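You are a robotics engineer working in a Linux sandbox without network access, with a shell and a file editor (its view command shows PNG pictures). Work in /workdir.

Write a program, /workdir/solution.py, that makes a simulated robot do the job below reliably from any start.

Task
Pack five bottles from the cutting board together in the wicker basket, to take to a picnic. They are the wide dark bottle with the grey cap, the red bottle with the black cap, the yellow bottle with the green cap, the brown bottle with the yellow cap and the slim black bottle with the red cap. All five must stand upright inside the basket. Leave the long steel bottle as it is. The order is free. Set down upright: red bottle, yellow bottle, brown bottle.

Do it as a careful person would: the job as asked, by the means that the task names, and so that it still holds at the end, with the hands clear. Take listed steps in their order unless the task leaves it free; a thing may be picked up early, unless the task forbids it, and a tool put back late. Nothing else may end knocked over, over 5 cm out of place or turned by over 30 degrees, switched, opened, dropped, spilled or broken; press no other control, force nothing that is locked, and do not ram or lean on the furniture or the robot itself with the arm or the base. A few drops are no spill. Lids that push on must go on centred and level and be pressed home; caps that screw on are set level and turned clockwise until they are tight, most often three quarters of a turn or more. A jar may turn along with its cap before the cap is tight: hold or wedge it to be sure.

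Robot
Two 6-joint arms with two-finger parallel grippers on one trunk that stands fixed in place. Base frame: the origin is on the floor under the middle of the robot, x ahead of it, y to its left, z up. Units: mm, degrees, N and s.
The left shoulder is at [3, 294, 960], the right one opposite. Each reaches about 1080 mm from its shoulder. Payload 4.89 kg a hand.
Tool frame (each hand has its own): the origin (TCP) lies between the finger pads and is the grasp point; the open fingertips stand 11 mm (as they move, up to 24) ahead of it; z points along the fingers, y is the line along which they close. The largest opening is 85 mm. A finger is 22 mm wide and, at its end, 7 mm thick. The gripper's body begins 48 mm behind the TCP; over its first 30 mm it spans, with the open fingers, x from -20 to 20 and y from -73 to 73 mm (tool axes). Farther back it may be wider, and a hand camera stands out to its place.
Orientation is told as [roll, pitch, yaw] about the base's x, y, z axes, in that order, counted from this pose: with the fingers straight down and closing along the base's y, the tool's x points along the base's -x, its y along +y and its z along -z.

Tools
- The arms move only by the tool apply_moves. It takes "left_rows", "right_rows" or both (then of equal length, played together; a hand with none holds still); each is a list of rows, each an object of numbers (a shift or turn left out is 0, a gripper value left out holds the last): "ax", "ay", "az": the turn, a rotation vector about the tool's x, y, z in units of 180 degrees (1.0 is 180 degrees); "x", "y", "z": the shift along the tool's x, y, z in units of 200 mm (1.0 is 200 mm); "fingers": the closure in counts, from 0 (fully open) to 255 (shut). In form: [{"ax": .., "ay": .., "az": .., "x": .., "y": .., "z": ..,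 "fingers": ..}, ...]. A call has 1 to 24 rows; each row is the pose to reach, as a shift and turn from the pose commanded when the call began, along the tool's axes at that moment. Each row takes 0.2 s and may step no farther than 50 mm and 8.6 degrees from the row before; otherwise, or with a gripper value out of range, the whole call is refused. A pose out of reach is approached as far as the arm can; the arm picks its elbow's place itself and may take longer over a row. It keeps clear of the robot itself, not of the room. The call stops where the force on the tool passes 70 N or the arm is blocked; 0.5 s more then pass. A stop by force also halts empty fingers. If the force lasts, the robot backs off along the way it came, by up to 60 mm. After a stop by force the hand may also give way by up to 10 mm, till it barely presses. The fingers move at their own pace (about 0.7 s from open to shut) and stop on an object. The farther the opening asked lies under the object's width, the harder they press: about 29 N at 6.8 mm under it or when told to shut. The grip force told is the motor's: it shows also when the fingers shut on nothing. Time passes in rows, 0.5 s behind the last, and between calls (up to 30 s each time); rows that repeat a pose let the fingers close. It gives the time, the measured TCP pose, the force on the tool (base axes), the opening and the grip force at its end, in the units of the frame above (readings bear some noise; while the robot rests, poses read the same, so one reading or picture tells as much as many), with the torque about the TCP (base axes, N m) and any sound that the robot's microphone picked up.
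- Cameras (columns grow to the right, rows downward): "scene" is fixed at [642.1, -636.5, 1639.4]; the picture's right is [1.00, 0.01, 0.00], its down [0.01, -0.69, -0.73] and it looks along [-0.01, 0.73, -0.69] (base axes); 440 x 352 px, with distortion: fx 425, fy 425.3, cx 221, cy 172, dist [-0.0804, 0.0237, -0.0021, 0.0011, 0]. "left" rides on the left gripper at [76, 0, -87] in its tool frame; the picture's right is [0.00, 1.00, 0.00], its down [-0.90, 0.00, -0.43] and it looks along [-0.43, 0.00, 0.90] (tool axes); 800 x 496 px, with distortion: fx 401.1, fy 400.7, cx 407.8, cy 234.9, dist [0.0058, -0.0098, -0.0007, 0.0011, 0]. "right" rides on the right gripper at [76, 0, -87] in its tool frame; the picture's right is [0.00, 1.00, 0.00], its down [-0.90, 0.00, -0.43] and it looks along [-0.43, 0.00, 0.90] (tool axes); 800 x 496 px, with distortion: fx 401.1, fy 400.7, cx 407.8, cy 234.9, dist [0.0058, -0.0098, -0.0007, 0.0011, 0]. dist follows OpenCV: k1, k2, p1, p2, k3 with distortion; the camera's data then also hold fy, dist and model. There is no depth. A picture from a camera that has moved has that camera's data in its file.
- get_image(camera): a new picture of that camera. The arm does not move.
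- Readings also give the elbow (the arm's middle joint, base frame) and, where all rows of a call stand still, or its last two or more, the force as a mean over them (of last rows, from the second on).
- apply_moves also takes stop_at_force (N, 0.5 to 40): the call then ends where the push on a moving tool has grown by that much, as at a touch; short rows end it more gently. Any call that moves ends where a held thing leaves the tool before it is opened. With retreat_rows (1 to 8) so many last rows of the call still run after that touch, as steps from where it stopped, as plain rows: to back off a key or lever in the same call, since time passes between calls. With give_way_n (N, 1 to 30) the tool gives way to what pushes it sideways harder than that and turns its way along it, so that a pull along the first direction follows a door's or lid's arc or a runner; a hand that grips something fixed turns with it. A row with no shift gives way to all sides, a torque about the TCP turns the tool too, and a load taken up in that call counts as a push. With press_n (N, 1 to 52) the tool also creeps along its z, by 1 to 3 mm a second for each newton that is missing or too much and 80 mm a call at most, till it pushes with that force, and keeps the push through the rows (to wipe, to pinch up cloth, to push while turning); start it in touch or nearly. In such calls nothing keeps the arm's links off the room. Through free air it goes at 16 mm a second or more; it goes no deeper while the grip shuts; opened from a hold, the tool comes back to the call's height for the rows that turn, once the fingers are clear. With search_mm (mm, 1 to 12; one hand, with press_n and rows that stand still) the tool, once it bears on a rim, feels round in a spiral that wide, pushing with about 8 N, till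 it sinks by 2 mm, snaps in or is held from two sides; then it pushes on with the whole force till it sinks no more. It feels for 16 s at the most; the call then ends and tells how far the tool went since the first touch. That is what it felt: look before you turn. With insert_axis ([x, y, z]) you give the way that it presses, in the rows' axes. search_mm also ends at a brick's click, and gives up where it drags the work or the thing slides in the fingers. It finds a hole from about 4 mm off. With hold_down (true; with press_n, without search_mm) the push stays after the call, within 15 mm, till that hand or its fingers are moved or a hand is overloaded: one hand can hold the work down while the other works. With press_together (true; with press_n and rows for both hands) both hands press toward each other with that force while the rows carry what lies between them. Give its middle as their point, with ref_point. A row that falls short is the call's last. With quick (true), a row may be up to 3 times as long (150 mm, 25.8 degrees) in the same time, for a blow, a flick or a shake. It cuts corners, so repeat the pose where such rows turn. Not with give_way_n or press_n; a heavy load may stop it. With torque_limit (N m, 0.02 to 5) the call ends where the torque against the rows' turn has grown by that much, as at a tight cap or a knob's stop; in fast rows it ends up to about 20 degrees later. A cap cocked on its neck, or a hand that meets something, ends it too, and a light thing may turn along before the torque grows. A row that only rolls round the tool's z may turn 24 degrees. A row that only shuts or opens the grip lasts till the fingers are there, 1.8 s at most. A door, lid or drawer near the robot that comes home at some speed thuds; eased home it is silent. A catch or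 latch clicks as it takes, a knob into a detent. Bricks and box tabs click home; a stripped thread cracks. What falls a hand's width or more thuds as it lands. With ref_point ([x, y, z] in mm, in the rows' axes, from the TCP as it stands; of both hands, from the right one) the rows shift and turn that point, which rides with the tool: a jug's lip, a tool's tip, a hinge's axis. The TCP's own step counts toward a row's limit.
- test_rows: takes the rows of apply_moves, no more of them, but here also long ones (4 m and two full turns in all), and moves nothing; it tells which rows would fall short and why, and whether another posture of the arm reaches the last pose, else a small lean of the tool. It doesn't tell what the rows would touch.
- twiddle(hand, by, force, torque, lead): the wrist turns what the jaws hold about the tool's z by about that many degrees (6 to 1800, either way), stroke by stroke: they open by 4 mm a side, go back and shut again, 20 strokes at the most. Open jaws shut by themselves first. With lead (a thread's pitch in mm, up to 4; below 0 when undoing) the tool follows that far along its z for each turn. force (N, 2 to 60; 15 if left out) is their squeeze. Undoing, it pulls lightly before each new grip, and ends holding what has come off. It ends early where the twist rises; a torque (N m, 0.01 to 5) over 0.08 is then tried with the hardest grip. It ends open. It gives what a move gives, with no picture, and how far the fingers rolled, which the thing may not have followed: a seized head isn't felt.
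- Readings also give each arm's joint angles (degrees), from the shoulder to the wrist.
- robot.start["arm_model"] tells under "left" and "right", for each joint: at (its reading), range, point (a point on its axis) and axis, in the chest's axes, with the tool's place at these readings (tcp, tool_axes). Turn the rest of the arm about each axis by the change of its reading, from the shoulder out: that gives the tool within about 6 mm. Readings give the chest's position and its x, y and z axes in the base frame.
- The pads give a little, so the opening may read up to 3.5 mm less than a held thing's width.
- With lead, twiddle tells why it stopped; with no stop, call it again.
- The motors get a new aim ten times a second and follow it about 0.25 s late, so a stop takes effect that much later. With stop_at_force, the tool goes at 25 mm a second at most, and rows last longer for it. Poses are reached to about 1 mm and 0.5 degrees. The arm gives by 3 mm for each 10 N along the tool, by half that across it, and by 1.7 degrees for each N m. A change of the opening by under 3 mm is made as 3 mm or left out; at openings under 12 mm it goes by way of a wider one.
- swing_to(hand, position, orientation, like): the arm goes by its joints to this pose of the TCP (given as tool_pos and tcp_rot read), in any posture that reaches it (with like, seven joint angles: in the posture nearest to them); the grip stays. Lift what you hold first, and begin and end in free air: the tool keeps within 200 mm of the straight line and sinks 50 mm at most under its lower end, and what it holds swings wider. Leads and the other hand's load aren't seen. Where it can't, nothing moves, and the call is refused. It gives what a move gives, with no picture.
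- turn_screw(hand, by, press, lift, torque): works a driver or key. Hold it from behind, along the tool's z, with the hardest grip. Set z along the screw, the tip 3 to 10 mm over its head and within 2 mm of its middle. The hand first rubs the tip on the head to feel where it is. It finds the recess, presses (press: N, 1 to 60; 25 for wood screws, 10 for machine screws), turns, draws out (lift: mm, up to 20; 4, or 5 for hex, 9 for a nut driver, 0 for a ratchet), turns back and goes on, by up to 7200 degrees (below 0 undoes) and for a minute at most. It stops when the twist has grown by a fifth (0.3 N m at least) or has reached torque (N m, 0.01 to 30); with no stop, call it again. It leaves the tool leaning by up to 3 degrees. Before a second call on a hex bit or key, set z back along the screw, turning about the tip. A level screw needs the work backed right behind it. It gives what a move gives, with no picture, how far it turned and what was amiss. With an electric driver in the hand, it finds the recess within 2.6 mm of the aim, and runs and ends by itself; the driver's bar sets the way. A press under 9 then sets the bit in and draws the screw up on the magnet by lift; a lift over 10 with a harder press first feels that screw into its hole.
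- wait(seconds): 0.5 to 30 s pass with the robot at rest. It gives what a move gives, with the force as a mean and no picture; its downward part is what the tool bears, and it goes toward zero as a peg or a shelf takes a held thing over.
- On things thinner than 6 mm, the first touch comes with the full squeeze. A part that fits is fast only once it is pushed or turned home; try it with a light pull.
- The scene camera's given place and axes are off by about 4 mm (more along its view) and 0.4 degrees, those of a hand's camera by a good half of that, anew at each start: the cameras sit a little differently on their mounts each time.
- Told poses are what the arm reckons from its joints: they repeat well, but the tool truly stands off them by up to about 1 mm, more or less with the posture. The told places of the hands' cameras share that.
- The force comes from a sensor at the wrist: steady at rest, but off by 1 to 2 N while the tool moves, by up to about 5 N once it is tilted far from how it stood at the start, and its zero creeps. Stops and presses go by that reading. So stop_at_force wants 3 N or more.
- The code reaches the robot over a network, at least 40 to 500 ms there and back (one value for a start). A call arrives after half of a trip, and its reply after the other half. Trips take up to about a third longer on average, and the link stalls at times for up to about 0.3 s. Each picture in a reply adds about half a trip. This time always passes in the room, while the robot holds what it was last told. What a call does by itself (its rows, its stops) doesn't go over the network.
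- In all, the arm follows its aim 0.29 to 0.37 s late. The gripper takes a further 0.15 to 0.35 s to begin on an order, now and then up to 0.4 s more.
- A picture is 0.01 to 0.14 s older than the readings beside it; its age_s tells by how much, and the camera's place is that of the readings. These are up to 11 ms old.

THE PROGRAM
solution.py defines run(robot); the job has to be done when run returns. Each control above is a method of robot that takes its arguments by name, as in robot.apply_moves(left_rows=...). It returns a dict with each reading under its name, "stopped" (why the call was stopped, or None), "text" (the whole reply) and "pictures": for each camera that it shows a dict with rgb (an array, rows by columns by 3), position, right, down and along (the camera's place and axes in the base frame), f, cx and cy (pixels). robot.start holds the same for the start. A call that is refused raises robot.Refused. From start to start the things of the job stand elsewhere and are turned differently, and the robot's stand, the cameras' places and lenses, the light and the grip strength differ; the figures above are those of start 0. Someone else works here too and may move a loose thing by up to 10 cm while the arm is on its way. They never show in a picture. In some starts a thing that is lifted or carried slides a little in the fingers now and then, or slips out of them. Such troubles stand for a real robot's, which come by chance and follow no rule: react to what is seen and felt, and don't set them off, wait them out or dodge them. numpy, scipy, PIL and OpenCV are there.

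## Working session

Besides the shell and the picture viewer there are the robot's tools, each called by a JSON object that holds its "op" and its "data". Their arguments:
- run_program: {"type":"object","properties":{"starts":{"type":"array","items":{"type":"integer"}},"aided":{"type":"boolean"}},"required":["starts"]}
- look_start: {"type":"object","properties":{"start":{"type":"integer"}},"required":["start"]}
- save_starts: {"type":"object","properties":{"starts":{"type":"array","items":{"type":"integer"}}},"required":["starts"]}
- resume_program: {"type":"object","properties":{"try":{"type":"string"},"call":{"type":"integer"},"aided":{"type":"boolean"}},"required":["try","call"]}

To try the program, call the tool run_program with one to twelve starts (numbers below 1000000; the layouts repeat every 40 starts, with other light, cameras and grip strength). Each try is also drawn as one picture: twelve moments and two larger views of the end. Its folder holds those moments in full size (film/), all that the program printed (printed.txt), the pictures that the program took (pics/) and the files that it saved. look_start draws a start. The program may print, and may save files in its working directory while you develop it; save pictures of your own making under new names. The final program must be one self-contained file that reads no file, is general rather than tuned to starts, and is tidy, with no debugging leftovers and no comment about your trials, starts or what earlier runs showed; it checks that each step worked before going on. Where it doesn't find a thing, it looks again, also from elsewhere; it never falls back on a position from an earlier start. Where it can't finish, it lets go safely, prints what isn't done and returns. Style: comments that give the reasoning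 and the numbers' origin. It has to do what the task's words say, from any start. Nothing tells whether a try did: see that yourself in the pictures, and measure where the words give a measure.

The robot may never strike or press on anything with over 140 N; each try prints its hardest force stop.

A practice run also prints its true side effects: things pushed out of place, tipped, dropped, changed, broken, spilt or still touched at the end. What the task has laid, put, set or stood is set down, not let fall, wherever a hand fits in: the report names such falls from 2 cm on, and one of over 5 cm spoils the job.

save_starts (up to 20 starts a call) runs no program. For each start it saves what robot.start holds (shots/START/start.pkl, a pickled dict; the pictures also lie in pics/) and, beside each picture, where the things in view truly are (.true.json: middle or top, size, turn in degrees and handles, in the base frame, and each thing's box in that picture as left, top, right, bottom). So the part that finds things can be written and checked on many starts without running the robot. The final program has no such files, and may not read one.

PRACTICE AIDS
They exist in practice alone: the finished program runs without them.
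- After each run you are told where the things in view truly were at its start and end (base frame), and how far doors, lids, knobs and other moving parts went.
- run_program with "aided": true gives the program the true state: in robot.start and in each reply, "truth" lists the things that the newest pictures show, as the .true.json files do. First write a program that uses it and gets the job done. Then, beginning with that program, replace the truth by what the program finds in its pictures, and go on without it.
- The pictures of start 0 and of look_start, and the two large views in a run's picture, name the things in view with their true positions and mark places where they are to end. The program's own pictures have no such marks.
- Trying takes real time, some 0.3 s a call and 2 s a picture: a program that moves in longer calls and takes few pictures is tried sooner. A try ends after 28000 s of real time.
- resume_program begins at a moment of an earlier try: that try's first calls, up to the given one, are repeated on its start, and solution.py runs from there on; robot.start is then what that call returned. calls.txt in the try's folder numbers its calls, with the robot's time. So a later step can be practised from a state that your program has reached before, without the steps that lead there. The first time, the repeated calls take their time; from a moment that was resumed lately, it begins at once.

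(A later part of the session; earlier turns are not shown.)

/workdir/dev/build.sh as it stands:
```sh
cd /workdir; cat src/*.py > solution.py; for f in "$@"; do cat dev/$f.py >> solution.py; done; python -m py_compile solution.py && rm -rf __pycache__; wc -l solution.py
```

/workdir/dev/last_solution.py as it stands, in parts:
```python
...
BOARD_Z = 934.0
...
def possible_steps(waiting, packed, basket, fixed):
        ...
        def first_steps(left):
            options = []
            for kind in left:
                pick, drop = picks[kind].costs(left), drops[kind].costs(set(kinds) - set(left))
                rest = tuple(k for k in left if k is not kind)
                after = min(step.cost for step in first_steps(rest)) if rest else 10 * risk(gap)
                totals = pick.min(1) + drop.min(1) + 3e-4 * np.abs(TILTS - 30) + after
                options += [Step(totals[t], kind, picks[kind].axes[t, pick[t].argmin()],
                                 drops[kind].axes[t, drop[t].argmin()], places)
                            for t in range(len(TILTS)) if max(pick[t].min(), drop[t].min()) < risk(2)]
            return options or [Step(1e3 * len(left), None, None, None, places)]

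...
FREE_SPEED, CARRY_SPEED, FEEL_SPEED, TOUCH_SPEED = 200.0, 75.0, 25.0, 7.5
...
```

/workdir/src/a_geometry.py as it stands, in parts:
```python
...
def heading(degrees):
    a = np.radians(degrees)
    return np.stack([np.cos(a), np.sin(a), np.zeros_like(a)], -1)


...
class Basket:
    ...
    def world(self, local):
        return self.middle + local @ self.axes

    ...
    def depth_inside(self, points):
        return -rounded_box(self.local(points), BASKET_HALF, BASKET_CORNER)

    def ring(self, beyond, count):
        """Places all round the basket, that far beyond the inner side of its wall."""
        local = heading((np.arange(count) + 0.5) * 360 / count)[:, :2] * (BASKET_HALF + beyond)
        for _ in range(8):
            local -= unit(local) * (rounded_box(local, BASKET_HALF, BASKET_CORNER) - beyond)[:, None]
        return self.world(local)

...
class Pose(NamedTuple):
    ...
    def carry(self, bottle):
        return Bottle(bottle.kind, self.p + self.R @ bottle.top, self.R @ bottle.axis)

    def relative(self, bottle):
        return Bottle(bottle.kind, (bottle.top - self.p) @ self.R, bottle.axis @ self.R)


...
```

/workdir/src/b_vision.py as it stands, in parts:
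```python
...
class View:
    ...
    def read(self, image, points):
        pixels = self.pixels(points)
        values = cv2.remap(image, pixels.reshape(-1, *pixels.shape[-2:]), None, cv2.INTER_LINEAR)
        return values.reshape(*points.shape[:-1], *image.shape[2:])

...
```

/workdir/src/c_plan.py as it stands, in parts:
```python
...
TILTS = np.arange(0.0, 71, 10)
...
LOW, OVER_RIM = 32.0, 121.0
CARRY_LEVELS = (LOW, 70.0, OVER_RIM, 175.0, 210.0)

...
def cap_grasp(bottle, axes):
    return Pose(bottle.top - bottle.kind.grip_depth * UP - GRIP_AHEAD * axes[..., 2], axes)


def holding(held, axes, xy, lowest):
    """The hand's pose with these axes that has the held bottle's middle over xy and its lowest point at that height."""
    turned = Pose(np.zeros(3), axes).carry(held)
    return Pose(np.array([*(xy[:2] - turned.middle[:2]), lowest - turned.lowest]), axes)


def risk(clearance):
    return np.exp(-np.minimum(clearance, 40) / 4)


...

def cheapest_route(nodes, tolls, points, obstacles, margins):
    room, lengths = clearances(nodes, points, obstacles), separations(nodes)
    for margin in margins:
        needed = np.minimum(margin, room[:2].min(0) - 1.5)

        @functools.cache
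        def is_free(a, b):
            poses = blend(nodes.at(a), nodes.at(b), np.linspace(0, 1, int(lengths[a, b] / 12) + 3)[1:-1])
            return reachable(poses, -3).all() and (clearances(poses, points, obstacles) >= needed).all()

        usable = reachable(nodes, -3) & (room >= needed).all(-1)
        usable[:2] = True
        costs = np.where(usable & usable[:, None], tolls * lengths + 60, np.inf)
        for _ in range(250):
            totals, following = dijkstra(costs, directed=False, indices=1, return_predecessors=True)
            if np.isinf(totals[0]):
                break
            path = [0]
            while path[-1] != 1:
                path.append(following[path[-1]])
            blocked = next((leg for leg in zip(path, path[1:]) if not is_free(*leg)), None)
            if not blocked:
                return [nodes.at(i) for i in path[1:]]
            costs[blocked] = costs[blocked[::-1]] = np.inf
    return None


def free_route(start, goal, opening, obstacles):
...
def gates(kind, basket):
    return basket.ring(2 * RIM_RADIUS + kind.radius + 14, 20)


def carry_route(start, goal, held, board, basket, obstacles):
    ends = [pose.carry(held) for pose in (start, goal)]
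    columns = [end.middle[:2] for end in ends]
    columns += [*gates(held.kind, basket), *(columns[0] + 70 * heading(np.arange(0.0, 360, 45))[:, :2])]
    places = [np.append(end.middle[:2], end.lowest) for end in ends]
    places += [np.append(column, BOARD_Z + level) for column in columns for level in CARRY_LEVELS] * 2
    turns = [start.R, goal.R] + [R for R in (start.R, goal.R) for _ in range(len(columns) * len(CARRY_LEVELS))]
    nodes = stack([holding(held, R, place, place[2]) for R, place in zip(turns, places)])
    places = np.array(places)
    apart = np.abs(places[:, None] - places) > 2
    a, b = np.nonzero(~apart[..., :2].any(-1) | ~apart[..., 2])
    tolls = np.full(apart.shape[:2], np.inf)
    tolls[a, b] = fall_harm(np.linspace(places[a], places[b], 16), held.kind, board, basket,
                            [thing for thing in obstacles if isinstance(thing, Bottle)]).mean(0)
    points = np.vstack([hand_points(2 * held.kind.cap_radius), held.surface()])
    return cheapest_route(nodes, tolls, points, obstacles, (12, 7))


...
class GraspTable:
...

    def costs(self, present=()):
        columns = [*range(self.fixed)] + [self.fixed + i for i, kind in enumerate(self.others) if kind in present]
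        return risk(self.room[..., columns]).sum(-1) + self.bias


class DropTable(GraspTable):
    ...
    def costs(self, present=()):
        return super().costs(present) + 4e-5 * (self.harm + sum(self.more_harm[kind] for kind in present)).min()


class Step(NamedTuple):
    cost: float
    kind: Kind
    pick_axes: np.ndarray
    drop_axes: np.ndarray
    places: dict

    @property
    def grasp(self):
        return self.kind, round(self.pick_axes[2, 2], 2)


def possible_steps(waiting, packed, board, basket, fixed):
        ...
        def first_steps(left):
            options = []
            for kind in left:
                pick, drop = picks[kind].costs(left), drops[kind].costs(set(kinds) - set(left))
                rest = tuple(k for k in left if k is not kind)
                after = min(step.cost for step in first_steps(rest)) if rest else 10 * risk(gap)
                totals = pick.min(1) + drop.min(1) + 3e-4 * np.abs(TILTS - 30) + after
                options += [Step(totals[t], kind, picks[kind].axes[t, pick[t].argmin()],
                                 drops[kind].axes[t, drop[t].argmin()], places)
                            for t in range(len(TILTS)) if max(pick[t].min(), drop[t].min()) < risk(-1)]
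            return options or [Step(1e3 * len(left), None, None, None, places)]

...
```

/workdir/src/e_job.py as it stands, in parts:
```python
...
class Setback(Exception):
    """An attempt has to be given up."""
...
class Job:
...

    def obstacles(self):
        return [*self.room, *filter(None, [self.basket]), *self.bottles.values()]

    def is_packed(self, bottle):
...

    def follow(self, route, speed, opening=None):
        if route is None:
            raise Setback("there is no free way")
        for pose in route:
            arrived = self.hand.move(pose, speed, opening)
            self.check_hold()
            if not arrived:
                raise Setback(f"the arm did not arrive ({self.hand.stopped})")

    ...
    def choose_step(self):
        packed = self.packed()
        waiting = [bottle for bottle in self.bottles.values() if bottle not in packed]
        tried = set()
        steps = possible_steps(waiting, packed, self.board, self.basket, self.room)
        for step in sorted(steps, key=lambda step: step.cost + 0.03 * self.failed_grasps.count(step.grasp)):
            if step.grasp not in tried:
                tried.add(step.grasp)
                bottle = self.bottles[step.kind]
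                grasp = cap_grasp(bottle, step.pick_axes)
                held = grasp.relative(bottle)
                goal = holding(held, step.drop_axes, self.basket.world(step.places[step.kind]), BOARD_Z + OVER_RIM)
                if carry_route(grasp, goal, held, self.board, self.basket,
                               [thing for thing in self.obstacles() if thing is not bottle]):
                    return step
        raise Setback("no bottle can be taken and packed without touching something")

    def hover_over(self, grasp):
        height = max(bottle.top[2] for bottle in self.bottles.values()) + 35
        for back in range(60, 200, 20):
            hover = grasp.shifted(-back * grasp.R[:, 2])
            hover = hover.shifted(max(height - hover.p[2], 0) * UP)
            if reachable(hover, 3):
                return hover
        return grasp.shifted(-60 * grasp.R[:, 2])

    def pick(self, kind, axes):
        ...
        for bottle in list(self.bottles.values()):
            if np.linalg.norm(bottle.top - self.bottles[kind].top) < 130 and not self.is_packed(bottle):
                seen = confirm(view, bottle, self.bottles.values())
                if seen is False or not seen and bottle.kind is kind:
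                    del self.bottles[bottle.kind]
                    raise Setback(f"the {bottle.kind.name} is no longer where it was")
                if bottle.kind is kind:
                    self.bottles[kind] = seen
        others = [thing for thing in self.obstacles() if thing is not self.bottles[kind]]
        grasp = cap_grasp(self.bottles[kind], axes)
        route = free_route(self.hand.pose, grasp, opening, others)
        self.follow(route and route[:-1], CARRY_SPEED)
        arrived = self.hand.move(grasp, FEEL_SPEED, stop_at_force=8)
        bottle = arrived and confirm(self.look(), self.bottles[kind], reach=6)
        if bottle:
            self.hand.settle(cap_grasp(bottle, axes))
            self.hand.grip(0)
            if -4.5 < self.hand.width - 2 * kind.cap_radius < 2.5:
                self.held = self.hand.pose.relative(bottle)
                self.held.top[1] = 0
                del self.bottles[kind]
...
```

```bash
cd /workdir && python - <<'E'
s=open('/workdir/src/c_plan.py').read()
s=s.replace('''def cheapest_route(nodes''','''class Route(NamedTuple):
    poses: list
    cost: float


def cheapest_route(nodes''')
s=s.replace("return [nodes.at(i) for i in path[1:]]","return Route([nodes.at(i) for i in path[1:]], totals[0])")
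s=s.replace('''    columns += [*gates(held.kind, basket), *(columns[0] + 70 * heading(np.arange(0.0, 360, 45))[:, :2])]
''','''    columns += [*gates(held.kind, basket), *basket.ring(-held.kind.radius - 10, 6),
                *(columns[0] + 70 * heading(np.arange(0.0, 360, 45))[:, :2])]
''')
s=s.replace('''    def costs(self, present=()):
        return super().costs(present) + 4e-5 * (self.harm + sum(self.more_harm[kind] for kind in present)).min()
''','''    def way_in(self, present):
        return HARM_WEIGHT * (self.harm + sum(self.more_harm[kind] for kind in present)).min()
''')
s=s.replace("CARRY_LEVELS =","HARM_WEIGHT = 4e-5\nCARRY_LEVELS =")
s=s.replace('''    cost: float
    kind: Kind
''','''    cost: float
    way_in: float
    kind: Kind
''')
s=s.replace('''                pick, drop = picks[kind].costs(left), drops[kind].costs(set(kinds) - set(left))
''','''                gone = set(kinds) - set(left)
                pick, drop, way_in = picks[kind].costs(left), drops[kind].costs(gone), drops[kind].way_in(gone)
''')
s=s.replace("np.abs(TILTS - 30) + after","np.abs(TILTS - 30) + way_in + after").replace("Step(totals[t], kind,","Step(totals[t], way_in, kind,").replace("Step(1e3 * len(left), None,","Step(1e3 * len(left), 0, None,").replace("risk(-1)]","risk(2)]")
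open('/workdir/src/c_plan.py','w').write(s)
s=open('/workdir/src/e_job.py').read()
a=s.index("        tried = set()"); b=s.index("    def hover_over")
s=s[:a]+'''        best, least, tried = None, np.inf, []
        for step in possible_steps(waiting, packed, self.board, self.basket, self.room):
            if step.cost > least - 0.02 or best and len(tried) > 14:
                break
            if tried.count(step.grasp) < 2:
                tried.append(step.grasp)
                bottle = self.bottles[step.kind]
                grasp = cap_grasp(bottle, step.pick_axes)
                held = grasp.relative(bottle)
                goal = holding(held, step.drop_axes, self.basket.world(step.places[step.kind]), BOARD_Z + OVER_RIM)
                route = carry_route(grasp, goal, held, self.board, self.basket, self.obstacles(but=bottle))
                if route:
                    cost = step.cost - step.way_in + HARM_WEIGHT * route.cost + 0.03 * self.failed_grasps.count(step.grasp)
                    if cost < least:
                        best, least = step, cost
        if not best:
            raise Setback("no bottle can be taken and packed without touching something")
        return best

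'''+s[b:]
s=s.replace('''    def obstacles(self):
        return [*self.room, *filter(None, [self.basket]), *self.bottles.values()]
''','''    def obstacles(self, but=None):
        return [thing for thing in (*self.room, self.basket, *self.bottles.values()) if thing and thing is not but]
''')
s=s.replace("        for pose in route:\n","        for pose in route.poses[:-1] if but_last else route.poses:\n").replace("def follow(self, route, speed, opening=None):","def follow(self, route, speed, opening=None, but_last=False):")
s=s.replace('''        others = [thing for thing in self.obstacles() if thing is not self.bottles[kind]]
''','')
s=s.replace('''        route = free_route(self.hand.pose, grasp, opening, others)
        self.follow(route and route[:-1], CARRY_SPEED)
''','''        self.follow(free_route(self.hand.pose, grasp, opening, self.obstacles(but=self.bottles[kind])), CARRY_SPEED, but_last=True)
''')
open('/workdir/src/e_job.py','w').write(s)
s=open('/workdir/dev/tplan.py').read()
s=s.replace("[g,*r3]","[g,*r3.poses]")
open('/workdir/dev/tplan.py','w').write(s)
E
OMP_NUM_THREADS=1 timeout 570 python dev/tplan.py 0 20
```

```text
0: bro t30 c44/29 32-32-121-121 H3.2| wid t20 c46/26 32-32-121-121 H3.1| red t0 c32/18 32-32-121-121-121 H2.7| yel t30 c63/18 32-32-32-121-121 H3.3| sli t50 c58/25 32-32-121-121 H3.0| 23s
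1: wid t30 c44/32 32-32-121-121 H3.6| red t20 c24/19 32-32-121-121 H2.8| yel t10 c25/16 32-32-32-121-121 H2.7| sli t40 c38/23 32-32-32-121-121-121-121 H4.8| bro t50 c45/14 32-32-121-121-121 H2.7| 41s
2: bro t50 c21/29 32-32-121-121 H3.4| wid t20 c39/26 32-32-121-121 H3.4| yel t10 c28/18 32-32-32-32-32-121-121-121 H3.5| sli t30 c33/26 32-32-121-121 H2.8| red t20 c32/15 32-32-121-121-121 H3.3| 44s
3: wid t30 c61/31 32-32-121-121 H3.8| bro t20 c28/20 32-32-32-121-121 H2.5| yel t10 c47/18 32-32-121-121 H2.4| sli t30 c60/24 32-32-32-121-121 H3.9| red t50 c31/11 32-32-121-121-121 H2.8| 22s
4: wid t30 c50/32 32-32-121-121 H3.5| red t20 c20/19 32-32-121-121 H2.3| bro t10 c38/23 32-32-121-121 H2.7| sli t40 c47/20 32-32-121-121-121 H3.9| yel t60 c36/16 32-32-121-121-121 H3.0| 23s
5: wid t30 c46/32 32-32-121-121 H3.6| yel t30 c21/20 32-32-32-121-121 H3.0| red t20 c41/10 32-32-121-121-121 H5.0| sli t30 c60/23 32-32-32-121-121-121 H4.0| bro t50 c36/14 32-32-121-121-121 H2.7| 25s
6: bro t40 c24/28 32-32-121-121 H3.3| wid t20 c41/26 32-32-121-121 H3.1| red t10 c32/18 32-32-121-121-121 H3.3| yel t50 c51/18 32-32-121-121-121-121 H4.7| sli t40 c60/26 32-32-32-121-121 H3.0| 41s
7: red t30 c37/28 32-32-121-121 H3.0| wid t20 c61/26 32-32-121-121 H3.1| bro t20 c22/14 32-32-32-121-121 H3.8| yel t40 c31/17 32-32-32-70-175-175-121-121-121 H8.6| sli t40 c46/25 32-32-121-121 H2.7| 38s
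8: red t30 c35/28 32-32-121-121 H3.0| wid t20 c38/26 32-32-121-121 H3.1| bro t10 c34/20 32-32-121-121 H3.5| yel t20 c39/18 32-32-121-121-121-121-121 H4.7| sli t40 c63/25 32-32-121-121 H2.8| 49s
9: bro t20 c25/27 32-32-121-121-121 H3.4| wid t20 c42/26 32-32-121-121 H3.5| red t0 c32/18 32-32-32-121-121 H3.3| yel t40 c63/18 32-32-70-175-175-121-121 H9.3| sli t30 c60/25 32-32-121-121 H2.7| 54s
10: yel t30 c20/17 32-32-121-121 H2.8| sli t30 c37/27 32-32-121-121 H2.7| red t40 c29/26 32-32-32-32-121-121 H3.4| bro t30 c46/19 32-32-175-175-175-121-121 H5.2| wid t10 c35/5 32-32-121-121-121 H6.0| 22s
11: wid t30 c51/32 32-32-121-121 H3.6| yel t30 c31/22 32-32-32-121-121 H2.7| bro t20 c22/15 32-32-121-121-121 H3.7| sli t40 c47/22 32-32-121-121-121 H4.2| red t40 c32/9 32-32-121-121-121 H2.8| 22s
12: bro t30 c31/27 32-32-121-121 H3.2| wid t20 c48/26 32-32-121-121 H3.4| red t20 c23/15 32-32-121-121-121 H3.0| yel t40 c18/18 32-32-32-121-121-121-121 H6.3| sli t30 c62/25 32-32-121-121 H2.7| 24s
13: bro t30 c31/27 32-32-121-121 H3.2| wid t20 c48/26 32-32-121-121 H3.4| red t20 c23/15 32-32-121-121-121 H3.0| yel t40 c18/18 32-32-32-121-121-121-121 H6.3| sli t30 c62/25 32-32-121-121 H2.7| 24s
14: wid t30 c44/32 32-32-121-121 H3.5| yel t30 c45/22 32-32-121-121 H2.6| sli t30 c64/25 32-32-32-121-121-121 H4.1| bro t20 c21/10 32-32-121-121-121 H3.5| red t30 c33/10 32-32-121-121-121 H2.7| 29s
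15: bro t20 c28/27 32-32-121-121-121 H3.4| wid t30 c37/22 32-32-121-121 H3.5| red t0 c32/18 32-32-32-121-121 H3.3| yel t50 c50/18 32-32-210-210-210-121 H9.0| sli t30 c57/25 32-32-121-121 H2.6| 40s
16: bro t30 c43/29 32-32-121-121 H3.4| wid t20 c40/26 32-32-121-121 H3.2| red t0 c30/18 32-32-32-121-121 H3.3| yel t30 c66/18 32-32-121-121-121-121 H5.2| sli t30 c62/25 32-32-121-121 H2.7| 33s
17: yel t40 c23/16 32-32-121-121 H3.6| red t30 c19/20 32-32-121-121 H2.9| sli t50 c47/26 32-32-121-121 H4.0| wid t20 c30/14 32-32-121-121-121-121-121 H10.8| bro t20 c18/15 32-32-121-121 H2.8| 19s
18: red t30 c34/28 32-32-121-121 H3.0| wid t10 c46/31 32-32-121-121 H3.2| bro t10 c24/20 32-32-121-121 H3.6| yel t20 c14/18 32-32-121-121-121-121-121 H6.3| sli t40 c51/25 32-32-121-121 H2.8| 23s
19: red t20 c30/26 32-32-121-121 H3.0| wid t20 c39/26 32-32-121-121 H3.1| bro t0 c24/22 32-32-32-121-121 H3.8| yel t40 c27/17 32-32-32-121-121-121-121-121 H6.6| sli t40 c52/25 32-32-121-121 H2.8| 27s
```

```bash
cd /workdir && cat >> dev/spy.py <<'E'
_ch=Job.check_hold
def check_hold(j):
    b=j.held and j.hand.pose.carry(j.held)
    try: _ch(j)
    except Setback: print(f'  slip call {j.robot.n} h {b.lowest-BOARD_Z:.0f} depth {j.basket.depth_inside(b.middle):.0f} r {b.kind.radius}'); raise
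Job.check_hold=check_hold
E
sh dev/build.sh spy
```

```text
1111 solution.py
```

{"op": "run_program", "data": {"starts": [40,41,42,43,44,45,46,47,48,49], "aided": true}}

```text
start 40: the program ran to its end; ended at 266 s after 106 calls; force stops 0; side effects: none; picture: runs/009_start40/film.png
truly, at the start (base frame, mm): greens bottle middle [837.0, -164.0, 1005.0], turned 128.0 degrees; woven basket top [680.0, -140.0, 939.0], turned -90.0 degrees; hot sauce bottle middle [661.0, 85.0, 1009.0], turned -96.0 degrees; lemon juice bottle middle [732.0, 77.0, 1004.0], turned 173.0 degrees; sesame oil bottle middle [821.0, 17.0, 1009.0], turned -1.0 degrees; soy sauce bottle middle [897.0, 103.0, 1023.0], turned -96.0 degrees; woven basket middle [680.0, -140.0, 984.0], turned -90.0 degrees; greens bottle cap middle [837.0, -164.0, 1072.0], turned 128.0 degrees; freezer door middle [475.0, 494.0, 1319.0], turned to 0.0 degrees (shut 0.0, open 115.0)
truly, at the end (base frame, mm): greens bottle middle [702.0, -110.0, 1011.0], turned 128.0 degrees; woven basket top [680.0, -140.0, 939.0], turned -90.0 degrees; hot sauce bottle middle [644.0, -80.0, 1014.0], turned -111.0 degrees; lemon juice bottle middle [652.0, -199.0, 1009.0], turned -137.0 degrees; sesame oil bottle middle [643.0, -143.0, 1014.0], turned -31.0 degrees; soy sauce bottle middle [710.0, -184.0, 1029.0], turned -65.0 degrees; freezer door middle [475.0, 494.0, 1319.0], turned to 0.0 degrees (shut 0.0, open 115.0); greens bottle cap middle [702.0, -110.0, 1078.0], turned 128.0 degrees
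truly, parts that move: freezer door turns from 0 (shut) to 115 (open) degrees: 0 at the start, 0 to 0 on the way, 0 at the end; faucet lever turns from 0 (shut) to 32 (open) degrees: -0 at the start, -0 to -0 on the way, -0 at the end; faucet spout turns from 0 (shut) to 95 (open) degrees: 0 at the start, 0 to 0 on the way, 0 at the end; disposal switch turns from 0 (shut) to 44 (open) degrees: -0 at the start, -0 to -0 on the way, -0 at the end
All five bottles stand in the basket.

start 41: the program ran to its end; ended at 252 s after 101 calls; force stops 0; side effects: none; picture: runs/009_start41/film.png
truly, at the start (base frame, mm): greens bottle middle [834.0, 11.0, 1005.0], turned 33.0 degrees; woven basket top [680.0, -90.0, 939.0], turned -90.0 degrees; hot sauce bottle middle [712.0, 96.0, 1009.0], turned -160.0 degrees; lemon juice bottle middle [645.0, 145.0, 1004.0], turned -90.0 degrees; sesame oil bottle middle [794.0, 114.0, 1009.0], turned 165.0 degrees; soy sauce bottle middle [879.0, 124.0, 1023.0], turned 16.0 degrees; woven basket middle [680.0, -90.0, 984.0], turned -90.0 degrees; freezer door middle [475.0, 544.0, 1319.0], turned to 0.0 degrees (shut 0.0, open 115.0); greens bottle cap middle [835.0, 11.0, 1072.0], turned 33.0 degrees; cutting board middle [810.0, -8.0, 926.0], turned -90.0 degrees; sweetener box middle [614.0, -595.0, 992.0], turned -98.0 degrees
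truly, at the end (base frame, mm): greens bottle middle [653.0, -116.0, 1011.0], turned 33.0 degrees; hot sauce bottle middle [716.0, -97.0, 1014.0], turned -168.0 degrees; lemon juice bottle middle [648.0, -42.0, 1009.0], turned -37.0 degrees; sesame oil bottle middle [794.0, 114.0, 1009.0], turned 165.0 degrees; soy sauce bottle middle [707.0, -31.0, 1029.0], turned 27.0 degrees; cutting board middle [810.0, -8.0, 926.0], turned -90.0 degrees; greens bottle cap middle [653.0, -116.0, 1078.0], turned 33.0 degrees; steel bottle cap middle [959.0, 64.0, 967.0], turned 1.0 degrees; woven basket middle [680.0, -90.0, 984.0], turned -90.0 degrees; steel bottle middle [959.0, -44.0, 967.0], turned 1.0 degrees; freezer door middle [475.0, 544.0, 1319.0], turned to 0.0 degrees (shut 0.0, open 115.0); faucet lever middle [1108.0, -140.0, 1010.0], turned to -0.0 degrees (shut 0.0, open 32.0); faucet spout middle [1054.0, -211.0, 1005.0], turned to 0.0 degrees (shut 0.0, open 95.0)
truly, parts that move: freezer door turns from 0 (shut) to 115 (open) degrees: 0 at the start, 0 to 0 on the way, 0 at the end; faucet spout turns from 0 (shut) to 95 (open) degrees: 0 at the start, 0 to 0 on the way, 0 at the end; faucet lever turns from 0 (shut) to 32 (open) degrees: -0 at the start, -0 to -0 on the way, -0 at the end
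Trying again: there is no free way.
Trying again: there is no free way.
Trying again: there is no free way.
Trying again: there is no free way.
Trying again: there is no free way.
Trying again: there is no free way.
Trying again: there is no free way.
Trying again: there is no free way.
Trying again: there is no free way.
Trying again: there is no free way.
Trying again: there is no free way.
Trying again: there is no free way.
Trying again: there is no free way.
Trying again: there is no free way.
Trying again: there is no free way.
Trying again: there is no free way.
Not standing in the basket: brown bottle.

start 42: the program ran to its end; ended at 297 s after 105 calls; force stops 0; side effects: none; picture: runs/009_start42/film.png
truly, at the start (base frame, mm): greens bottle middle [826.0, -171.0, 1005.0], turned -10.0 degrees; woven basket top [680.0, -90.0, 939.0], turned -90.0 degrees; hot sauce bottle middle [824.0, 92.0, 1009.0], turned -91.0 degrees; lemon juice bottle middle [637.0, 52.0, 1004.0], turned -96.0 degrees; sesame oil bottle middle [763.0, 168.0, 1009.0], turned 167.0 degrees; soy sauce bottle middle [859.0, 17.0, 1024.0], turned 102.0 degrees; woven basket middle [680.0, -90.0, 984.0], turned -90.0 degrees; greens bottle cap middle [826.0, -171.0, 1072.0], turned -10.0 degrees; freezer door middle [475.0, 544.0, 1319.0], turned to 0.0 degrees (shut 0.0, open 115.0); sweetener box middle [614.0, -595.0, 992.0], turned -98.0 degrees
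truly, at the end (base frame, mm): greens bottle middle [702.0, -55.0, 1011.0], turned -9.0 degrees; hot sauce bottle middle [644.0, -28.0, 1014.0], turned -11.0 degrees; lemon juice bottle middle [645.0, -151.0, 1009.0], turned -96.0 degrees; sesame oil bottle middle [646.0, -93.0, 1014.0], turned 156.0 degrees; soy sauce bottle middle [699.0, -132.0, 1029.0], turned 112.0 degrees; freezer door middle [475.0, 544.0, 1319.0], turned to 0.0 degrees (shut 0.0, open 115.0); greens bottle cap middle [703.0, -55.0, 1078.0], turned -9.0 degrees
truly, parts that move: freezer door turns from 0 (shut) to 115 (open) degrees: 0 at the start, 0 to 0 on the way, 0 at the end; faucet spout turns from 0 (shut) to 95 (open) degrees: 0 at the start, 0 to 0 on the way, 0 at the end; faucet lever turns from 0 (shut) to 32 (open) degrees: -0 at the start, -0 to -0 on the way, -0 at the end
All five bottles stand in the basket.

start 43: the program ran to its end; ended at 272 s after 106 calls; force stops 0; side effects: none; picture: runs/009_start43/film.png
truly, at the start (base frame, mm): greens bottle middle [852.0, -139.0, 1005.0], turned -169.0 degrees; woven basket top [673.0, -102.0, 939.0], turned -95.0 degrees; hot sauce bottle middle [868.0, 144.0, 1009.0], turned -31.0 degrees; lemon juice bottle middle [693.0, 76.0, 1004.0], turned 10.0 degrees; sesame oil bottle middle [773.0, 83.0, 1009.0], turned 171.0 degrees; soy sauce bottle middle [858.0, -4.0, 1024.0], turned -106.0 degrees; woven basket middle [673.0, -102.0, 984.0], turned -95.0 degrees; greens bottle cap middle [852.0, -139.0, 1072.0], turned -169.0 degrees; freezer door middle [475.0, 544.0, 1319.0], turned to 0.0 degrees (shut 0.0, open 115.0); sweetener box middle [614.0, -595.0, 992.0], turned -98.0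 degrees
truly, at the end (base frame, mm): greens bottle middle [646.0, -131.0, 1011.0], turned -169.0 degrees; hot sauce bottle middle [702.0, -166.0, 1014.0], turned 19.0 degrees; lemon juice bottle middle [711.0, -46.0, 1009.0], turned -1.0 degrees; sesame oil bottle middle [706.0, -103.0, 1014.0], turned 171.0 degrees; soy sauce bottle middle [649.0, -53.0, 1029.0], turned -116.0 degrees; greens bottle cap middle [647.0, -131.0, 1078.0], turned -169.0 degrees; freezer door middle [475.0, 544.0, 1319.0], turned to 0.0 degrees (shut 0.0, open 115.0); woven basket middle [673.0, -102.0, 984.0], turned -95.0 degrees
truly, parts that move: freezer door turns from 0 (shut) to 115 (open) degrees: 0 at the start, 0 to 0 on the way, 0 at the end; faucet spout turns from 0 (shut) to 95 (open) degrees: 0 at the start, 0 to 0 on the way, 0 at the end; faucet lever turns from 0 (shut) to 32 (open) degrees: -0 at the start, -0 to -0 on the way, -0 at the end; disposal switch turns from 0 (shut) to 44 (open) degrees: -0 at the start, -0 to -0 on the way, -0 at the end
All five bottles stand in the basket.

start 44: the program ran to its end; ended at 274 s after 115 calls; force stops 0; side effects: none; picture: runs/009_start44/film.png
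truly, at the start (base frame, mm): greens bottle middle [845.0, -133.0, 1005.0], turned 155.0 degrees; woven basket top [680.0, -90.0, 939.0], turned -90.0 degrees; hot sauce bottle middle [862.0, 6.0, 1009.0], turned -76.0 degrees; lemon juice bottle middle [809.0, 156.0, 1004.0], turned -111.0 degrees; sesame oil bottle middle [670.0, 132.0, 1009.0], turned 83.0 degrees; soy sauce bottle middle [795.0, 77.0, 1024.0], turned 88.0 degrees; woven basket middle [680.0, -90.0, 984.0], turned -90.0 degrees; greens bottle cap middle [845.0, -133.0, 1072.0], turned 155.0 degrees; freezer door middle [475.0, 544.0, 1319.0], turned to 0.0 degrees (shut 0.0, open 115.0); sweetener box middle [614.0, -595.0, 992.0], turned -98.0 degrees
truly, at the end (base frame, mm): greens bottle middle [657.0, -111.0, 1011.0], turned 154.0 degrees; hot sauce bottle middle [717.0, -89.0, 1014.0], turned -101.0 degrees; lemon juice bottle middle [711.0, -147.0, 1009.0], turned -91.0 degrees; sesame oil bottle middle [712.0, -32.0, 1014.0], turned 117.0 degrees; soy sauce bottle middle [652.0, -34.0, 1029.0], turned 91.0 degrees; greens bottle cap middle [657.0, -111.0, 1078.0], turned 154.0 degrees; freezer door middle [475.0, 544.0, 1319.0], turned to 0.0 degrees (shut 0.0, open 115.0)
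truly, parts that move: freezer door turns from 0 (shut) to 115 (open) degrees: 0 at the start, 0 to 0 on the way, 0 at the end; faucet spout turns from 0 (shut) to 95 (open) degrees: 0 at the start, 0 to 0 on the way, 0 at the end; faucet lever turns from 0 (shut) to 32 (open) degrees: -0 at the start, -0 to -0 on the way, -0 at the end; disposal switch turns from 0 (shut) to 44 (open) degrees: -0 at the start, -0 to -0 on the way, -0 at the end
  slip call 52 h 32 depth -129 r 24.0
Trying again: the brown bottle slipped out of the fingers.
All five bottles stand in the basket.

start 45: the program ran to its end; ended at 284 s after 115 calls; force stops 0; side effects: none; picture: runs/009_start45/film.png
truly, at the start (base frame, mm): greens bottle middle [840.0, -102.0, 1005.0], turned 107.0 degrees; woven basket top [680.0, -40.0, 939.0], turned -90.0 degrees; hot sauce bottle middle [673.0, 122.0, 1009.0], turned -76.0 degrees; lemon juice bottle middle [659.0, 206.0, 1004.0], turned 13.0 degrees; sesame oil bottle middle [868.0, 162.0, 1009.0], turned -11.0 degrees; soy sauce bottle middle [832.0, 69.0, 1024.0], turned 47.0 degrees; woven basket middle [680.0, -40.0, 984.0], turned -90.0 degrees; freezer door middle [475.0, 594.0, 1319.0], turned to 0.0 degrees (shut 0.0, open 115.0); greens bottle cap middle [840.0, -102.0, 1072.0], turned 107.0 degrees
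truly, at the end (base frame, mm): greens bottle middle [655.0, -66.0, 1011.0], turned 107.0 degrees; hot sauce bottle middle [715.0, -43.0, 1014.0], turned -95.0 degrees; lemon juice bottle middle [647.0, 7.0, 1009.0], turned 59.0 degrees; sesame oil bottle middle [716.0, -99.0, 1014.0], turned 58.0 degrees; soy sauce bottle middle [707.0, 14.0, 1029.0], turned 53.0 degrees; greens bottle cap middle [655.0, -66.0, 1078.0], turned 107.0 degrees; freezer door middle [475.0, 594.0, 1319.0], turned to 0.0 degrees (shut 0.0, open 115.0)
truly, parts that move: freezer door turns from 0 (shut) to 115 (open) degrees: 0 at the start, 0 to 0 on the way, 0 at the end; faucet spout turns from 0 (shut) to 95 (open) degrees: 0 at the start, 0 to 0 on the way, 0 at the end; faucet lever turns from 0 (shut) to 32 (open) degrees: -0 at the start, -0 to -0 on the way, -0 at the end; disposal switch turns from 0 (shut) to 44 (open) degrees: -0 at the start, -0 to -0 on the way, -0 at the end
  slip call 32 h 32 depth -66 r 22.0
Trying again: the red bottle slipped out of the fingers.
All five bottles stand in the basket.

start 46: the program ran to its end; ended at 274 s after 107 calls; force stops 0; side effects: none; picture: runs/009_start46/film.png
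truly, at the start (base frame, mm): greens bottle middle [829.0, -33.0, 1005.0], turned 90.0 degrees; woven basket top [680.0, -40.0, 939.0], turned -90.0 degrees; hot sauce bottle middle [645.0, 110.0, 1009.0], turned -90.0 degrees; lemon juice bottle middle [645.0, 195.0, 1004.0], turned -90.0 degrees; sesame oil bottle middle [860.0, 154.0, 1009.0], turned -132.0 degrees; soy sauce bottle middle [770.0, 202.0, 1024.0], turned -7.0 degrees; woven basket middle [680.0, -40.0, 984.0], turned -90.0 degrees; greens bottle cap middle [830.0, -33.0, 1072.0], turned 90.0 degrees; freezer door middle [475.0, 594.0, 1319.0], turned to 0.0 degrees (shut 0.0, open 115.0); sweetener box middle [614.0, -545.0, 992.0], turned -98.0 degrees; cutting board middle [810.0, 42.0, 926.0], turned -90.0 degrees
truly, at the end (base frame, mm): greens bottle middle [703.0, -5.0, 1011.0], turned 90.0 degrees; hot sauce bottle middle [644.0, 25.0, 1014.0], turned -21.0 degrees; lemon juice bottle middle [647.0, -95.0, 1009.0], turned -70.0 degrees; sesame oil bottle middle [646.0, -41.0, 1014.0], turned -162.0 degrees; soy sauce bottle middle [707.0, -81.0, 1029.0], turned 9.0 degrees; greens bottle cap middle [703.0, -5.0, 1078.0], turned 90.0 degrees; freezer door middle [475.0, 594.0, 1319.0], turned to 0.0 degrees (shut 0.0, open 115.0); woven basket middle [680.0, -40.0, 984.0], turned -90.0 degrees
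truly, parts that move: freezer door turns from 0 (shut) to 115 (open) degrees: 0 at the start, 0 to 0 on the way, 0 at the end; faucet lever turns from 0 (shut) to 32 (open) degrees: -0 at the start, -0 to -0 on the way, -0 at the end; faucet spout turns from 0 (shut) to 95 (open) degrees: 0 at the start, 0 to 0 on the way, 0 at the end
All five bottles stand in the basket.

start 47: the program ran to its end; ended at 327 s after 108 calls; force stops 0; side effects: none; picture: runs/009_start47/film.png
truly, at the start (base frame, mm): greens bottle middle [858.0, -180.0, 1005.0], turned 77.0 degrees; woven basket top [680.0, -140.0, 939.0], turned -90.0 degrees; hot sauce bottle middle [685.0, 16.0, 1009.0], turned -173.0 degrees; lemon juice bottle middle [868.0, 82.0, 1004.0], turned -111.0 degrees; sesame oil bottle middle [648.0, 112.0, 1009.0], turned -96.0 degrees; soy sauce bottle middle [816.0, -50.0, 1024.0], turned 128.0 degrees; woven basket middle [680.0, -140.0, 984.0], turned -90.0 degrees; greens bottle cap middle [858.0, -180.0, 1072.0], turned 77.0 degrees; freezer door middle [475.0, 494.0, 1319.0], turned to 0.0 degrees (shut 0.0, open 115.0); cutting board middle [810.0, -58.0, 926.0], turned -90.0 degrees
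truly, at the end (base frame, mm): greens bottle middle [701.0, -117.0, 1011.0], turned 67.0 degrees; woven basket top [680.0, -140.0, 939.0], turned -90.0 degrees; hot sauce bottle middle [641.0, -145.0, 1014.0], turned 161.0 degrees; lemon juice bottle middle [651.0, -199.0, 1009.0], turned -62.0 degrees; sesame oil bottle middle [644.0, -82.0, 1014.0], turned -28.0 degrees; soy sauce bottle middle [709.0, -189.0, 1029.0], turned 128.0 degrees; freezer door middle [475.0, 494.0, 1319.0], turned to 0.0 degrees (shut 0.0, open 115.0); greens bottle cap middle [702.0, -117.0, 1078.0], turned 67.0 degrees
truly, parts that move: freezer door turns from 0 (shut) to 115 (open) degrees: 0 at the start, 0 to 0 on the way, 0 at the end; faucet spout turns from 0 (shut) to 95 (open) degrees: 0 at the start, 0 to 0 on the way, 0 at the end; faucet lever turns from 0 (shut) to 32 (open) degrees: -0 at the start, -0 to -0 on the way, -0 at the end; disposal switch turns from 0 (shut) to 44 (open) degrees: -0 at the start, -0 to -0 on the way, -0 at the end
All five bottles stand in the basket.

start 48: the program ran to its end; ended at 288 s after 106 calls; force stops 0; side effects: none; picture: runs/009_start48/film.png
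truly, at the start (base frame, mm): greens bottle middle [821.0, -81.0, 1005.0], turned 15.0 degrees; woven basket top [680.0, -140.0, 939.0], turned -90.0 degrees; hot sauce bottle middle [665.0, 12.0, 1009.0], turned 148.0 degrees; lemon juice bottle middle [645.0, 95.0, 1004.0], turned -90.0 degrees; sesame oil bottle middle [759.0, 50.0, 1009.0], turned 145.0 degrees; soy sauce bottle middle [858.0, 34.0, 1024.0], turned 34.0 degrees; freezer door middle [475.0, 494.0, 1319.0], turned to 0.0 degrees (shut 0.0, open 115.0); woven basket middle [680.0, -140.0, 984.0], turned -90.0 degrees; greens bottle cap middle [822.0, -81.0, 1072.0], turned 15.0 degrees
truly, at the end (base frame, mm): greens bottle middle [702.0, -113.0, 1011.0], turned 5.0 degrees; hot sauce bottle middle [645.0, -143.0, 1014.0], turned 117.0 degrees; lemon juice bottle middle [653.0, -196.0, 1009.0], turned -60.0 degrees; sesame oil bottle middle [643.0, -80.0, 1014.0], turned -132.0 degrees; soy sauce bottle middle [710.0, -182.0, 1029.0], turned 55.0 degrees; freezer door middle [475.0, 494.0, 1319.0], turned to 0.0 degrees (shut 0.0, open 115.0); greens bottle cap middle [702.0, -113.0, 1078.0], turned 5.0 degrees
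truly, parts that move: freezer door turns from 0 (shut) to 115 (open) degrees: 0 at the start, 0 to 0 on the way, 0 at the end; faucet spout turns from 0 (shut) to 95 (open) degrees: 0 at the start, 0 to 0 on the way, 0 at the end; faucet lever turns from 0 (shut) to 32 (open) degrees: -0 at the start, -0 to -0 on the way, -0 at the end
All five bottles stand in the basket.

start 49: the program ran to its end; ended at 319 s after 118 calls; force stops 0; side effects: none; picture: runs/009_start49/film.png
truly, at the start (base frame, mm): greens bottle middle [848.0, -104.0, 1005.0], turned -67.0 degrees; hot sauce bottle middle [645.0, 60.0, 1009.0], turned -90.0 degrees; lemon juice bottle middle [646.0, 152.0, 1004.0], turned 51.0 degrees; sesame oil bottle middle [735.0, 135.0, 1009.0], turned -90.0 degrees; soy sauce bottle middle [813.0, -5.0, 1024.0], turned 172.0 degrees; woven basket middle [680.0, -90.0, 984.0], turned -90.0 degrees; greens bottle cap middle [848.0, -104.0, 1072.0], turned -67.0 degrees; freezer door middle [475.0, 544.0, 1319.0], turned to 0.0 degrees (shut 0.0, open 115.0); cutting board middle [810.0, -8.0, 926.0], turned -90.0 degrees; sweetener box middle [614.0, -595.0, 992.0], turned -98.0 degrees
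truly, at the end (base frame, mm): greens bottle middle [701.0, -60.0, 1011.0], turned -104.0 degrees; woven basket top [680.0, -90.0, 939.0], turned -90.0 degrees; hot sauce bottle middle [644.0, -31.0, 1014.0], turned -22.0 degrees; lemon juice bottle middle [650.0, -150.0, 1009.0], turned 97.0 degrees; sesame oil bottle middle [642.0, -93.0, 1014.0], turned -100.0 degrees; soy sauce bottle middle [708.0, -134.0, 1029.0], turned -168.0 degrees; ice pack block middle [524.0, 484.0, 1214.0], turned -85.0 degrees; freezer door middle [475.0, 544.0, 1319.0], turned to 0.0 degrees (shut 0.0, open 115.0); greens bottle cap middle [701.0, -60.0, 1078.0], turned -104.0 degrees
truly, parts that move: freezer door turns from 0 (shut) to 115 (open) degrees: 0 at the start, 0 to 0 on the way, 0 at the end; faucet spout turns from 0 (shut) to 95 (open) degrees: 0 at the start, 0 to 0 on the way, 0 at the end; faucet lever turns from 0 (shut) to 32 (open) degrees: -0 at the start, -0 to -0 on the way, -0 at the end; disposal switch turns from 0 (shut) to 44 (open) degrees: -0 at the start, -0 to -0 on the way, -0 at the end
  slip call 32 h 32 depth -101 r 37.0
Trying again: the wide dark bottle slipped out of the fingers.
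All five bottles stand in the basket.
```

```bash
cd /workdir && grep -n -m3 -B14 "no free way" runs/009_start41/dev.log | cut -c1-200 | head -40; grep -h "choose_step.*cost" runs/009_start41/dev.log | head -7
```

```text
194-    [83] picture 18
195-      rim score 0.54 seen 1.00
196-      confirm wide dark bottle True cap 0.87 body 1.00 seen 1.00 dist 430
197-      confirm slim black bottle True cap 0.72 body 1.00 seen 1.00 dist 431
198-      confirm yellow bottle True cap 0.81 body 1.00 seen 1.00 dist 456
199-      confirm brown bottle True cap 0.73 body 1.00 seen 1.00 dist 552
200-      confirm red bottle True cap 0.73 body 1.00 seen 1.00 dist 440
201-< survey views 1 off 0.50 board [812.  -8.] basket err (array([1.8, 1.8]), np.float64(-0.1)) wide[1.  0.4] slim[-0.  -1.8] yellow[1.4 0.1] brown[ 0.2 -3.2] red[-0.7 -0.3]
202-> choose_step 
203-< choose_step brown bottle cost 2.048 pick (-80, 60) drop (-70, 60) at [-61.6 -36.8]
204-> pick 
205-    [84] apply_moves t=229.4 p=[803.6, 53.9, 1154.0] o=[-0.1, 60.3, -79.7] w=55.3 F=[2.1, -1.5, 1.3] T=[-0.21, 0.18, 0.31]  
206-    [85] picture 19
207-      confirm brown bottle True cap 0.66 body 1.00 seen 1.00 dist 203
208:! pick Setback('there is no free way')
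209-    [86] apply_moves t=231.0 p=[803.6, 53.8, 1154.1] o=[0.0, 60.3, -79.7] w=55.3 F=[2.1, -1.6, 1.3] T=[-0.21, 0.18, 0.29]  
210-> survey 
211:! survey Setback('there is no free way')
212-    [87] apply_moves t=232.4 p=[803.6, 53.8, 1154.1] o=[0.0, 60.3, -79.7] w=55.3 F=[2.2, -1.5, 1.3] T=[-0.22, 0.19, 0.31]  
213-> survey 
214:! survey Setback('there is no free way')
< choose_step wide dark bottle cost 2.121 pick (-130, 30) drop (-130, 30) at [-23.9  22.7]
< choose_step red bottle cost 1.683 pick (-130, 20) drop (-140, 20) at [ -2.8 -36.8]
< choose_step yellow bottle cost 2.215 pick (-130, 10) drop (-80, 10) at [50.4 31.8]
< choose_step slim black bottle cost 1.990 pick (-130, 40) drop (-120, 40) at [ 54.  -29.2]
< choose_step brown bottle cost 2.048 pick (-80, 60) drop (-70, 60) at [-61.6 -36.8]
```

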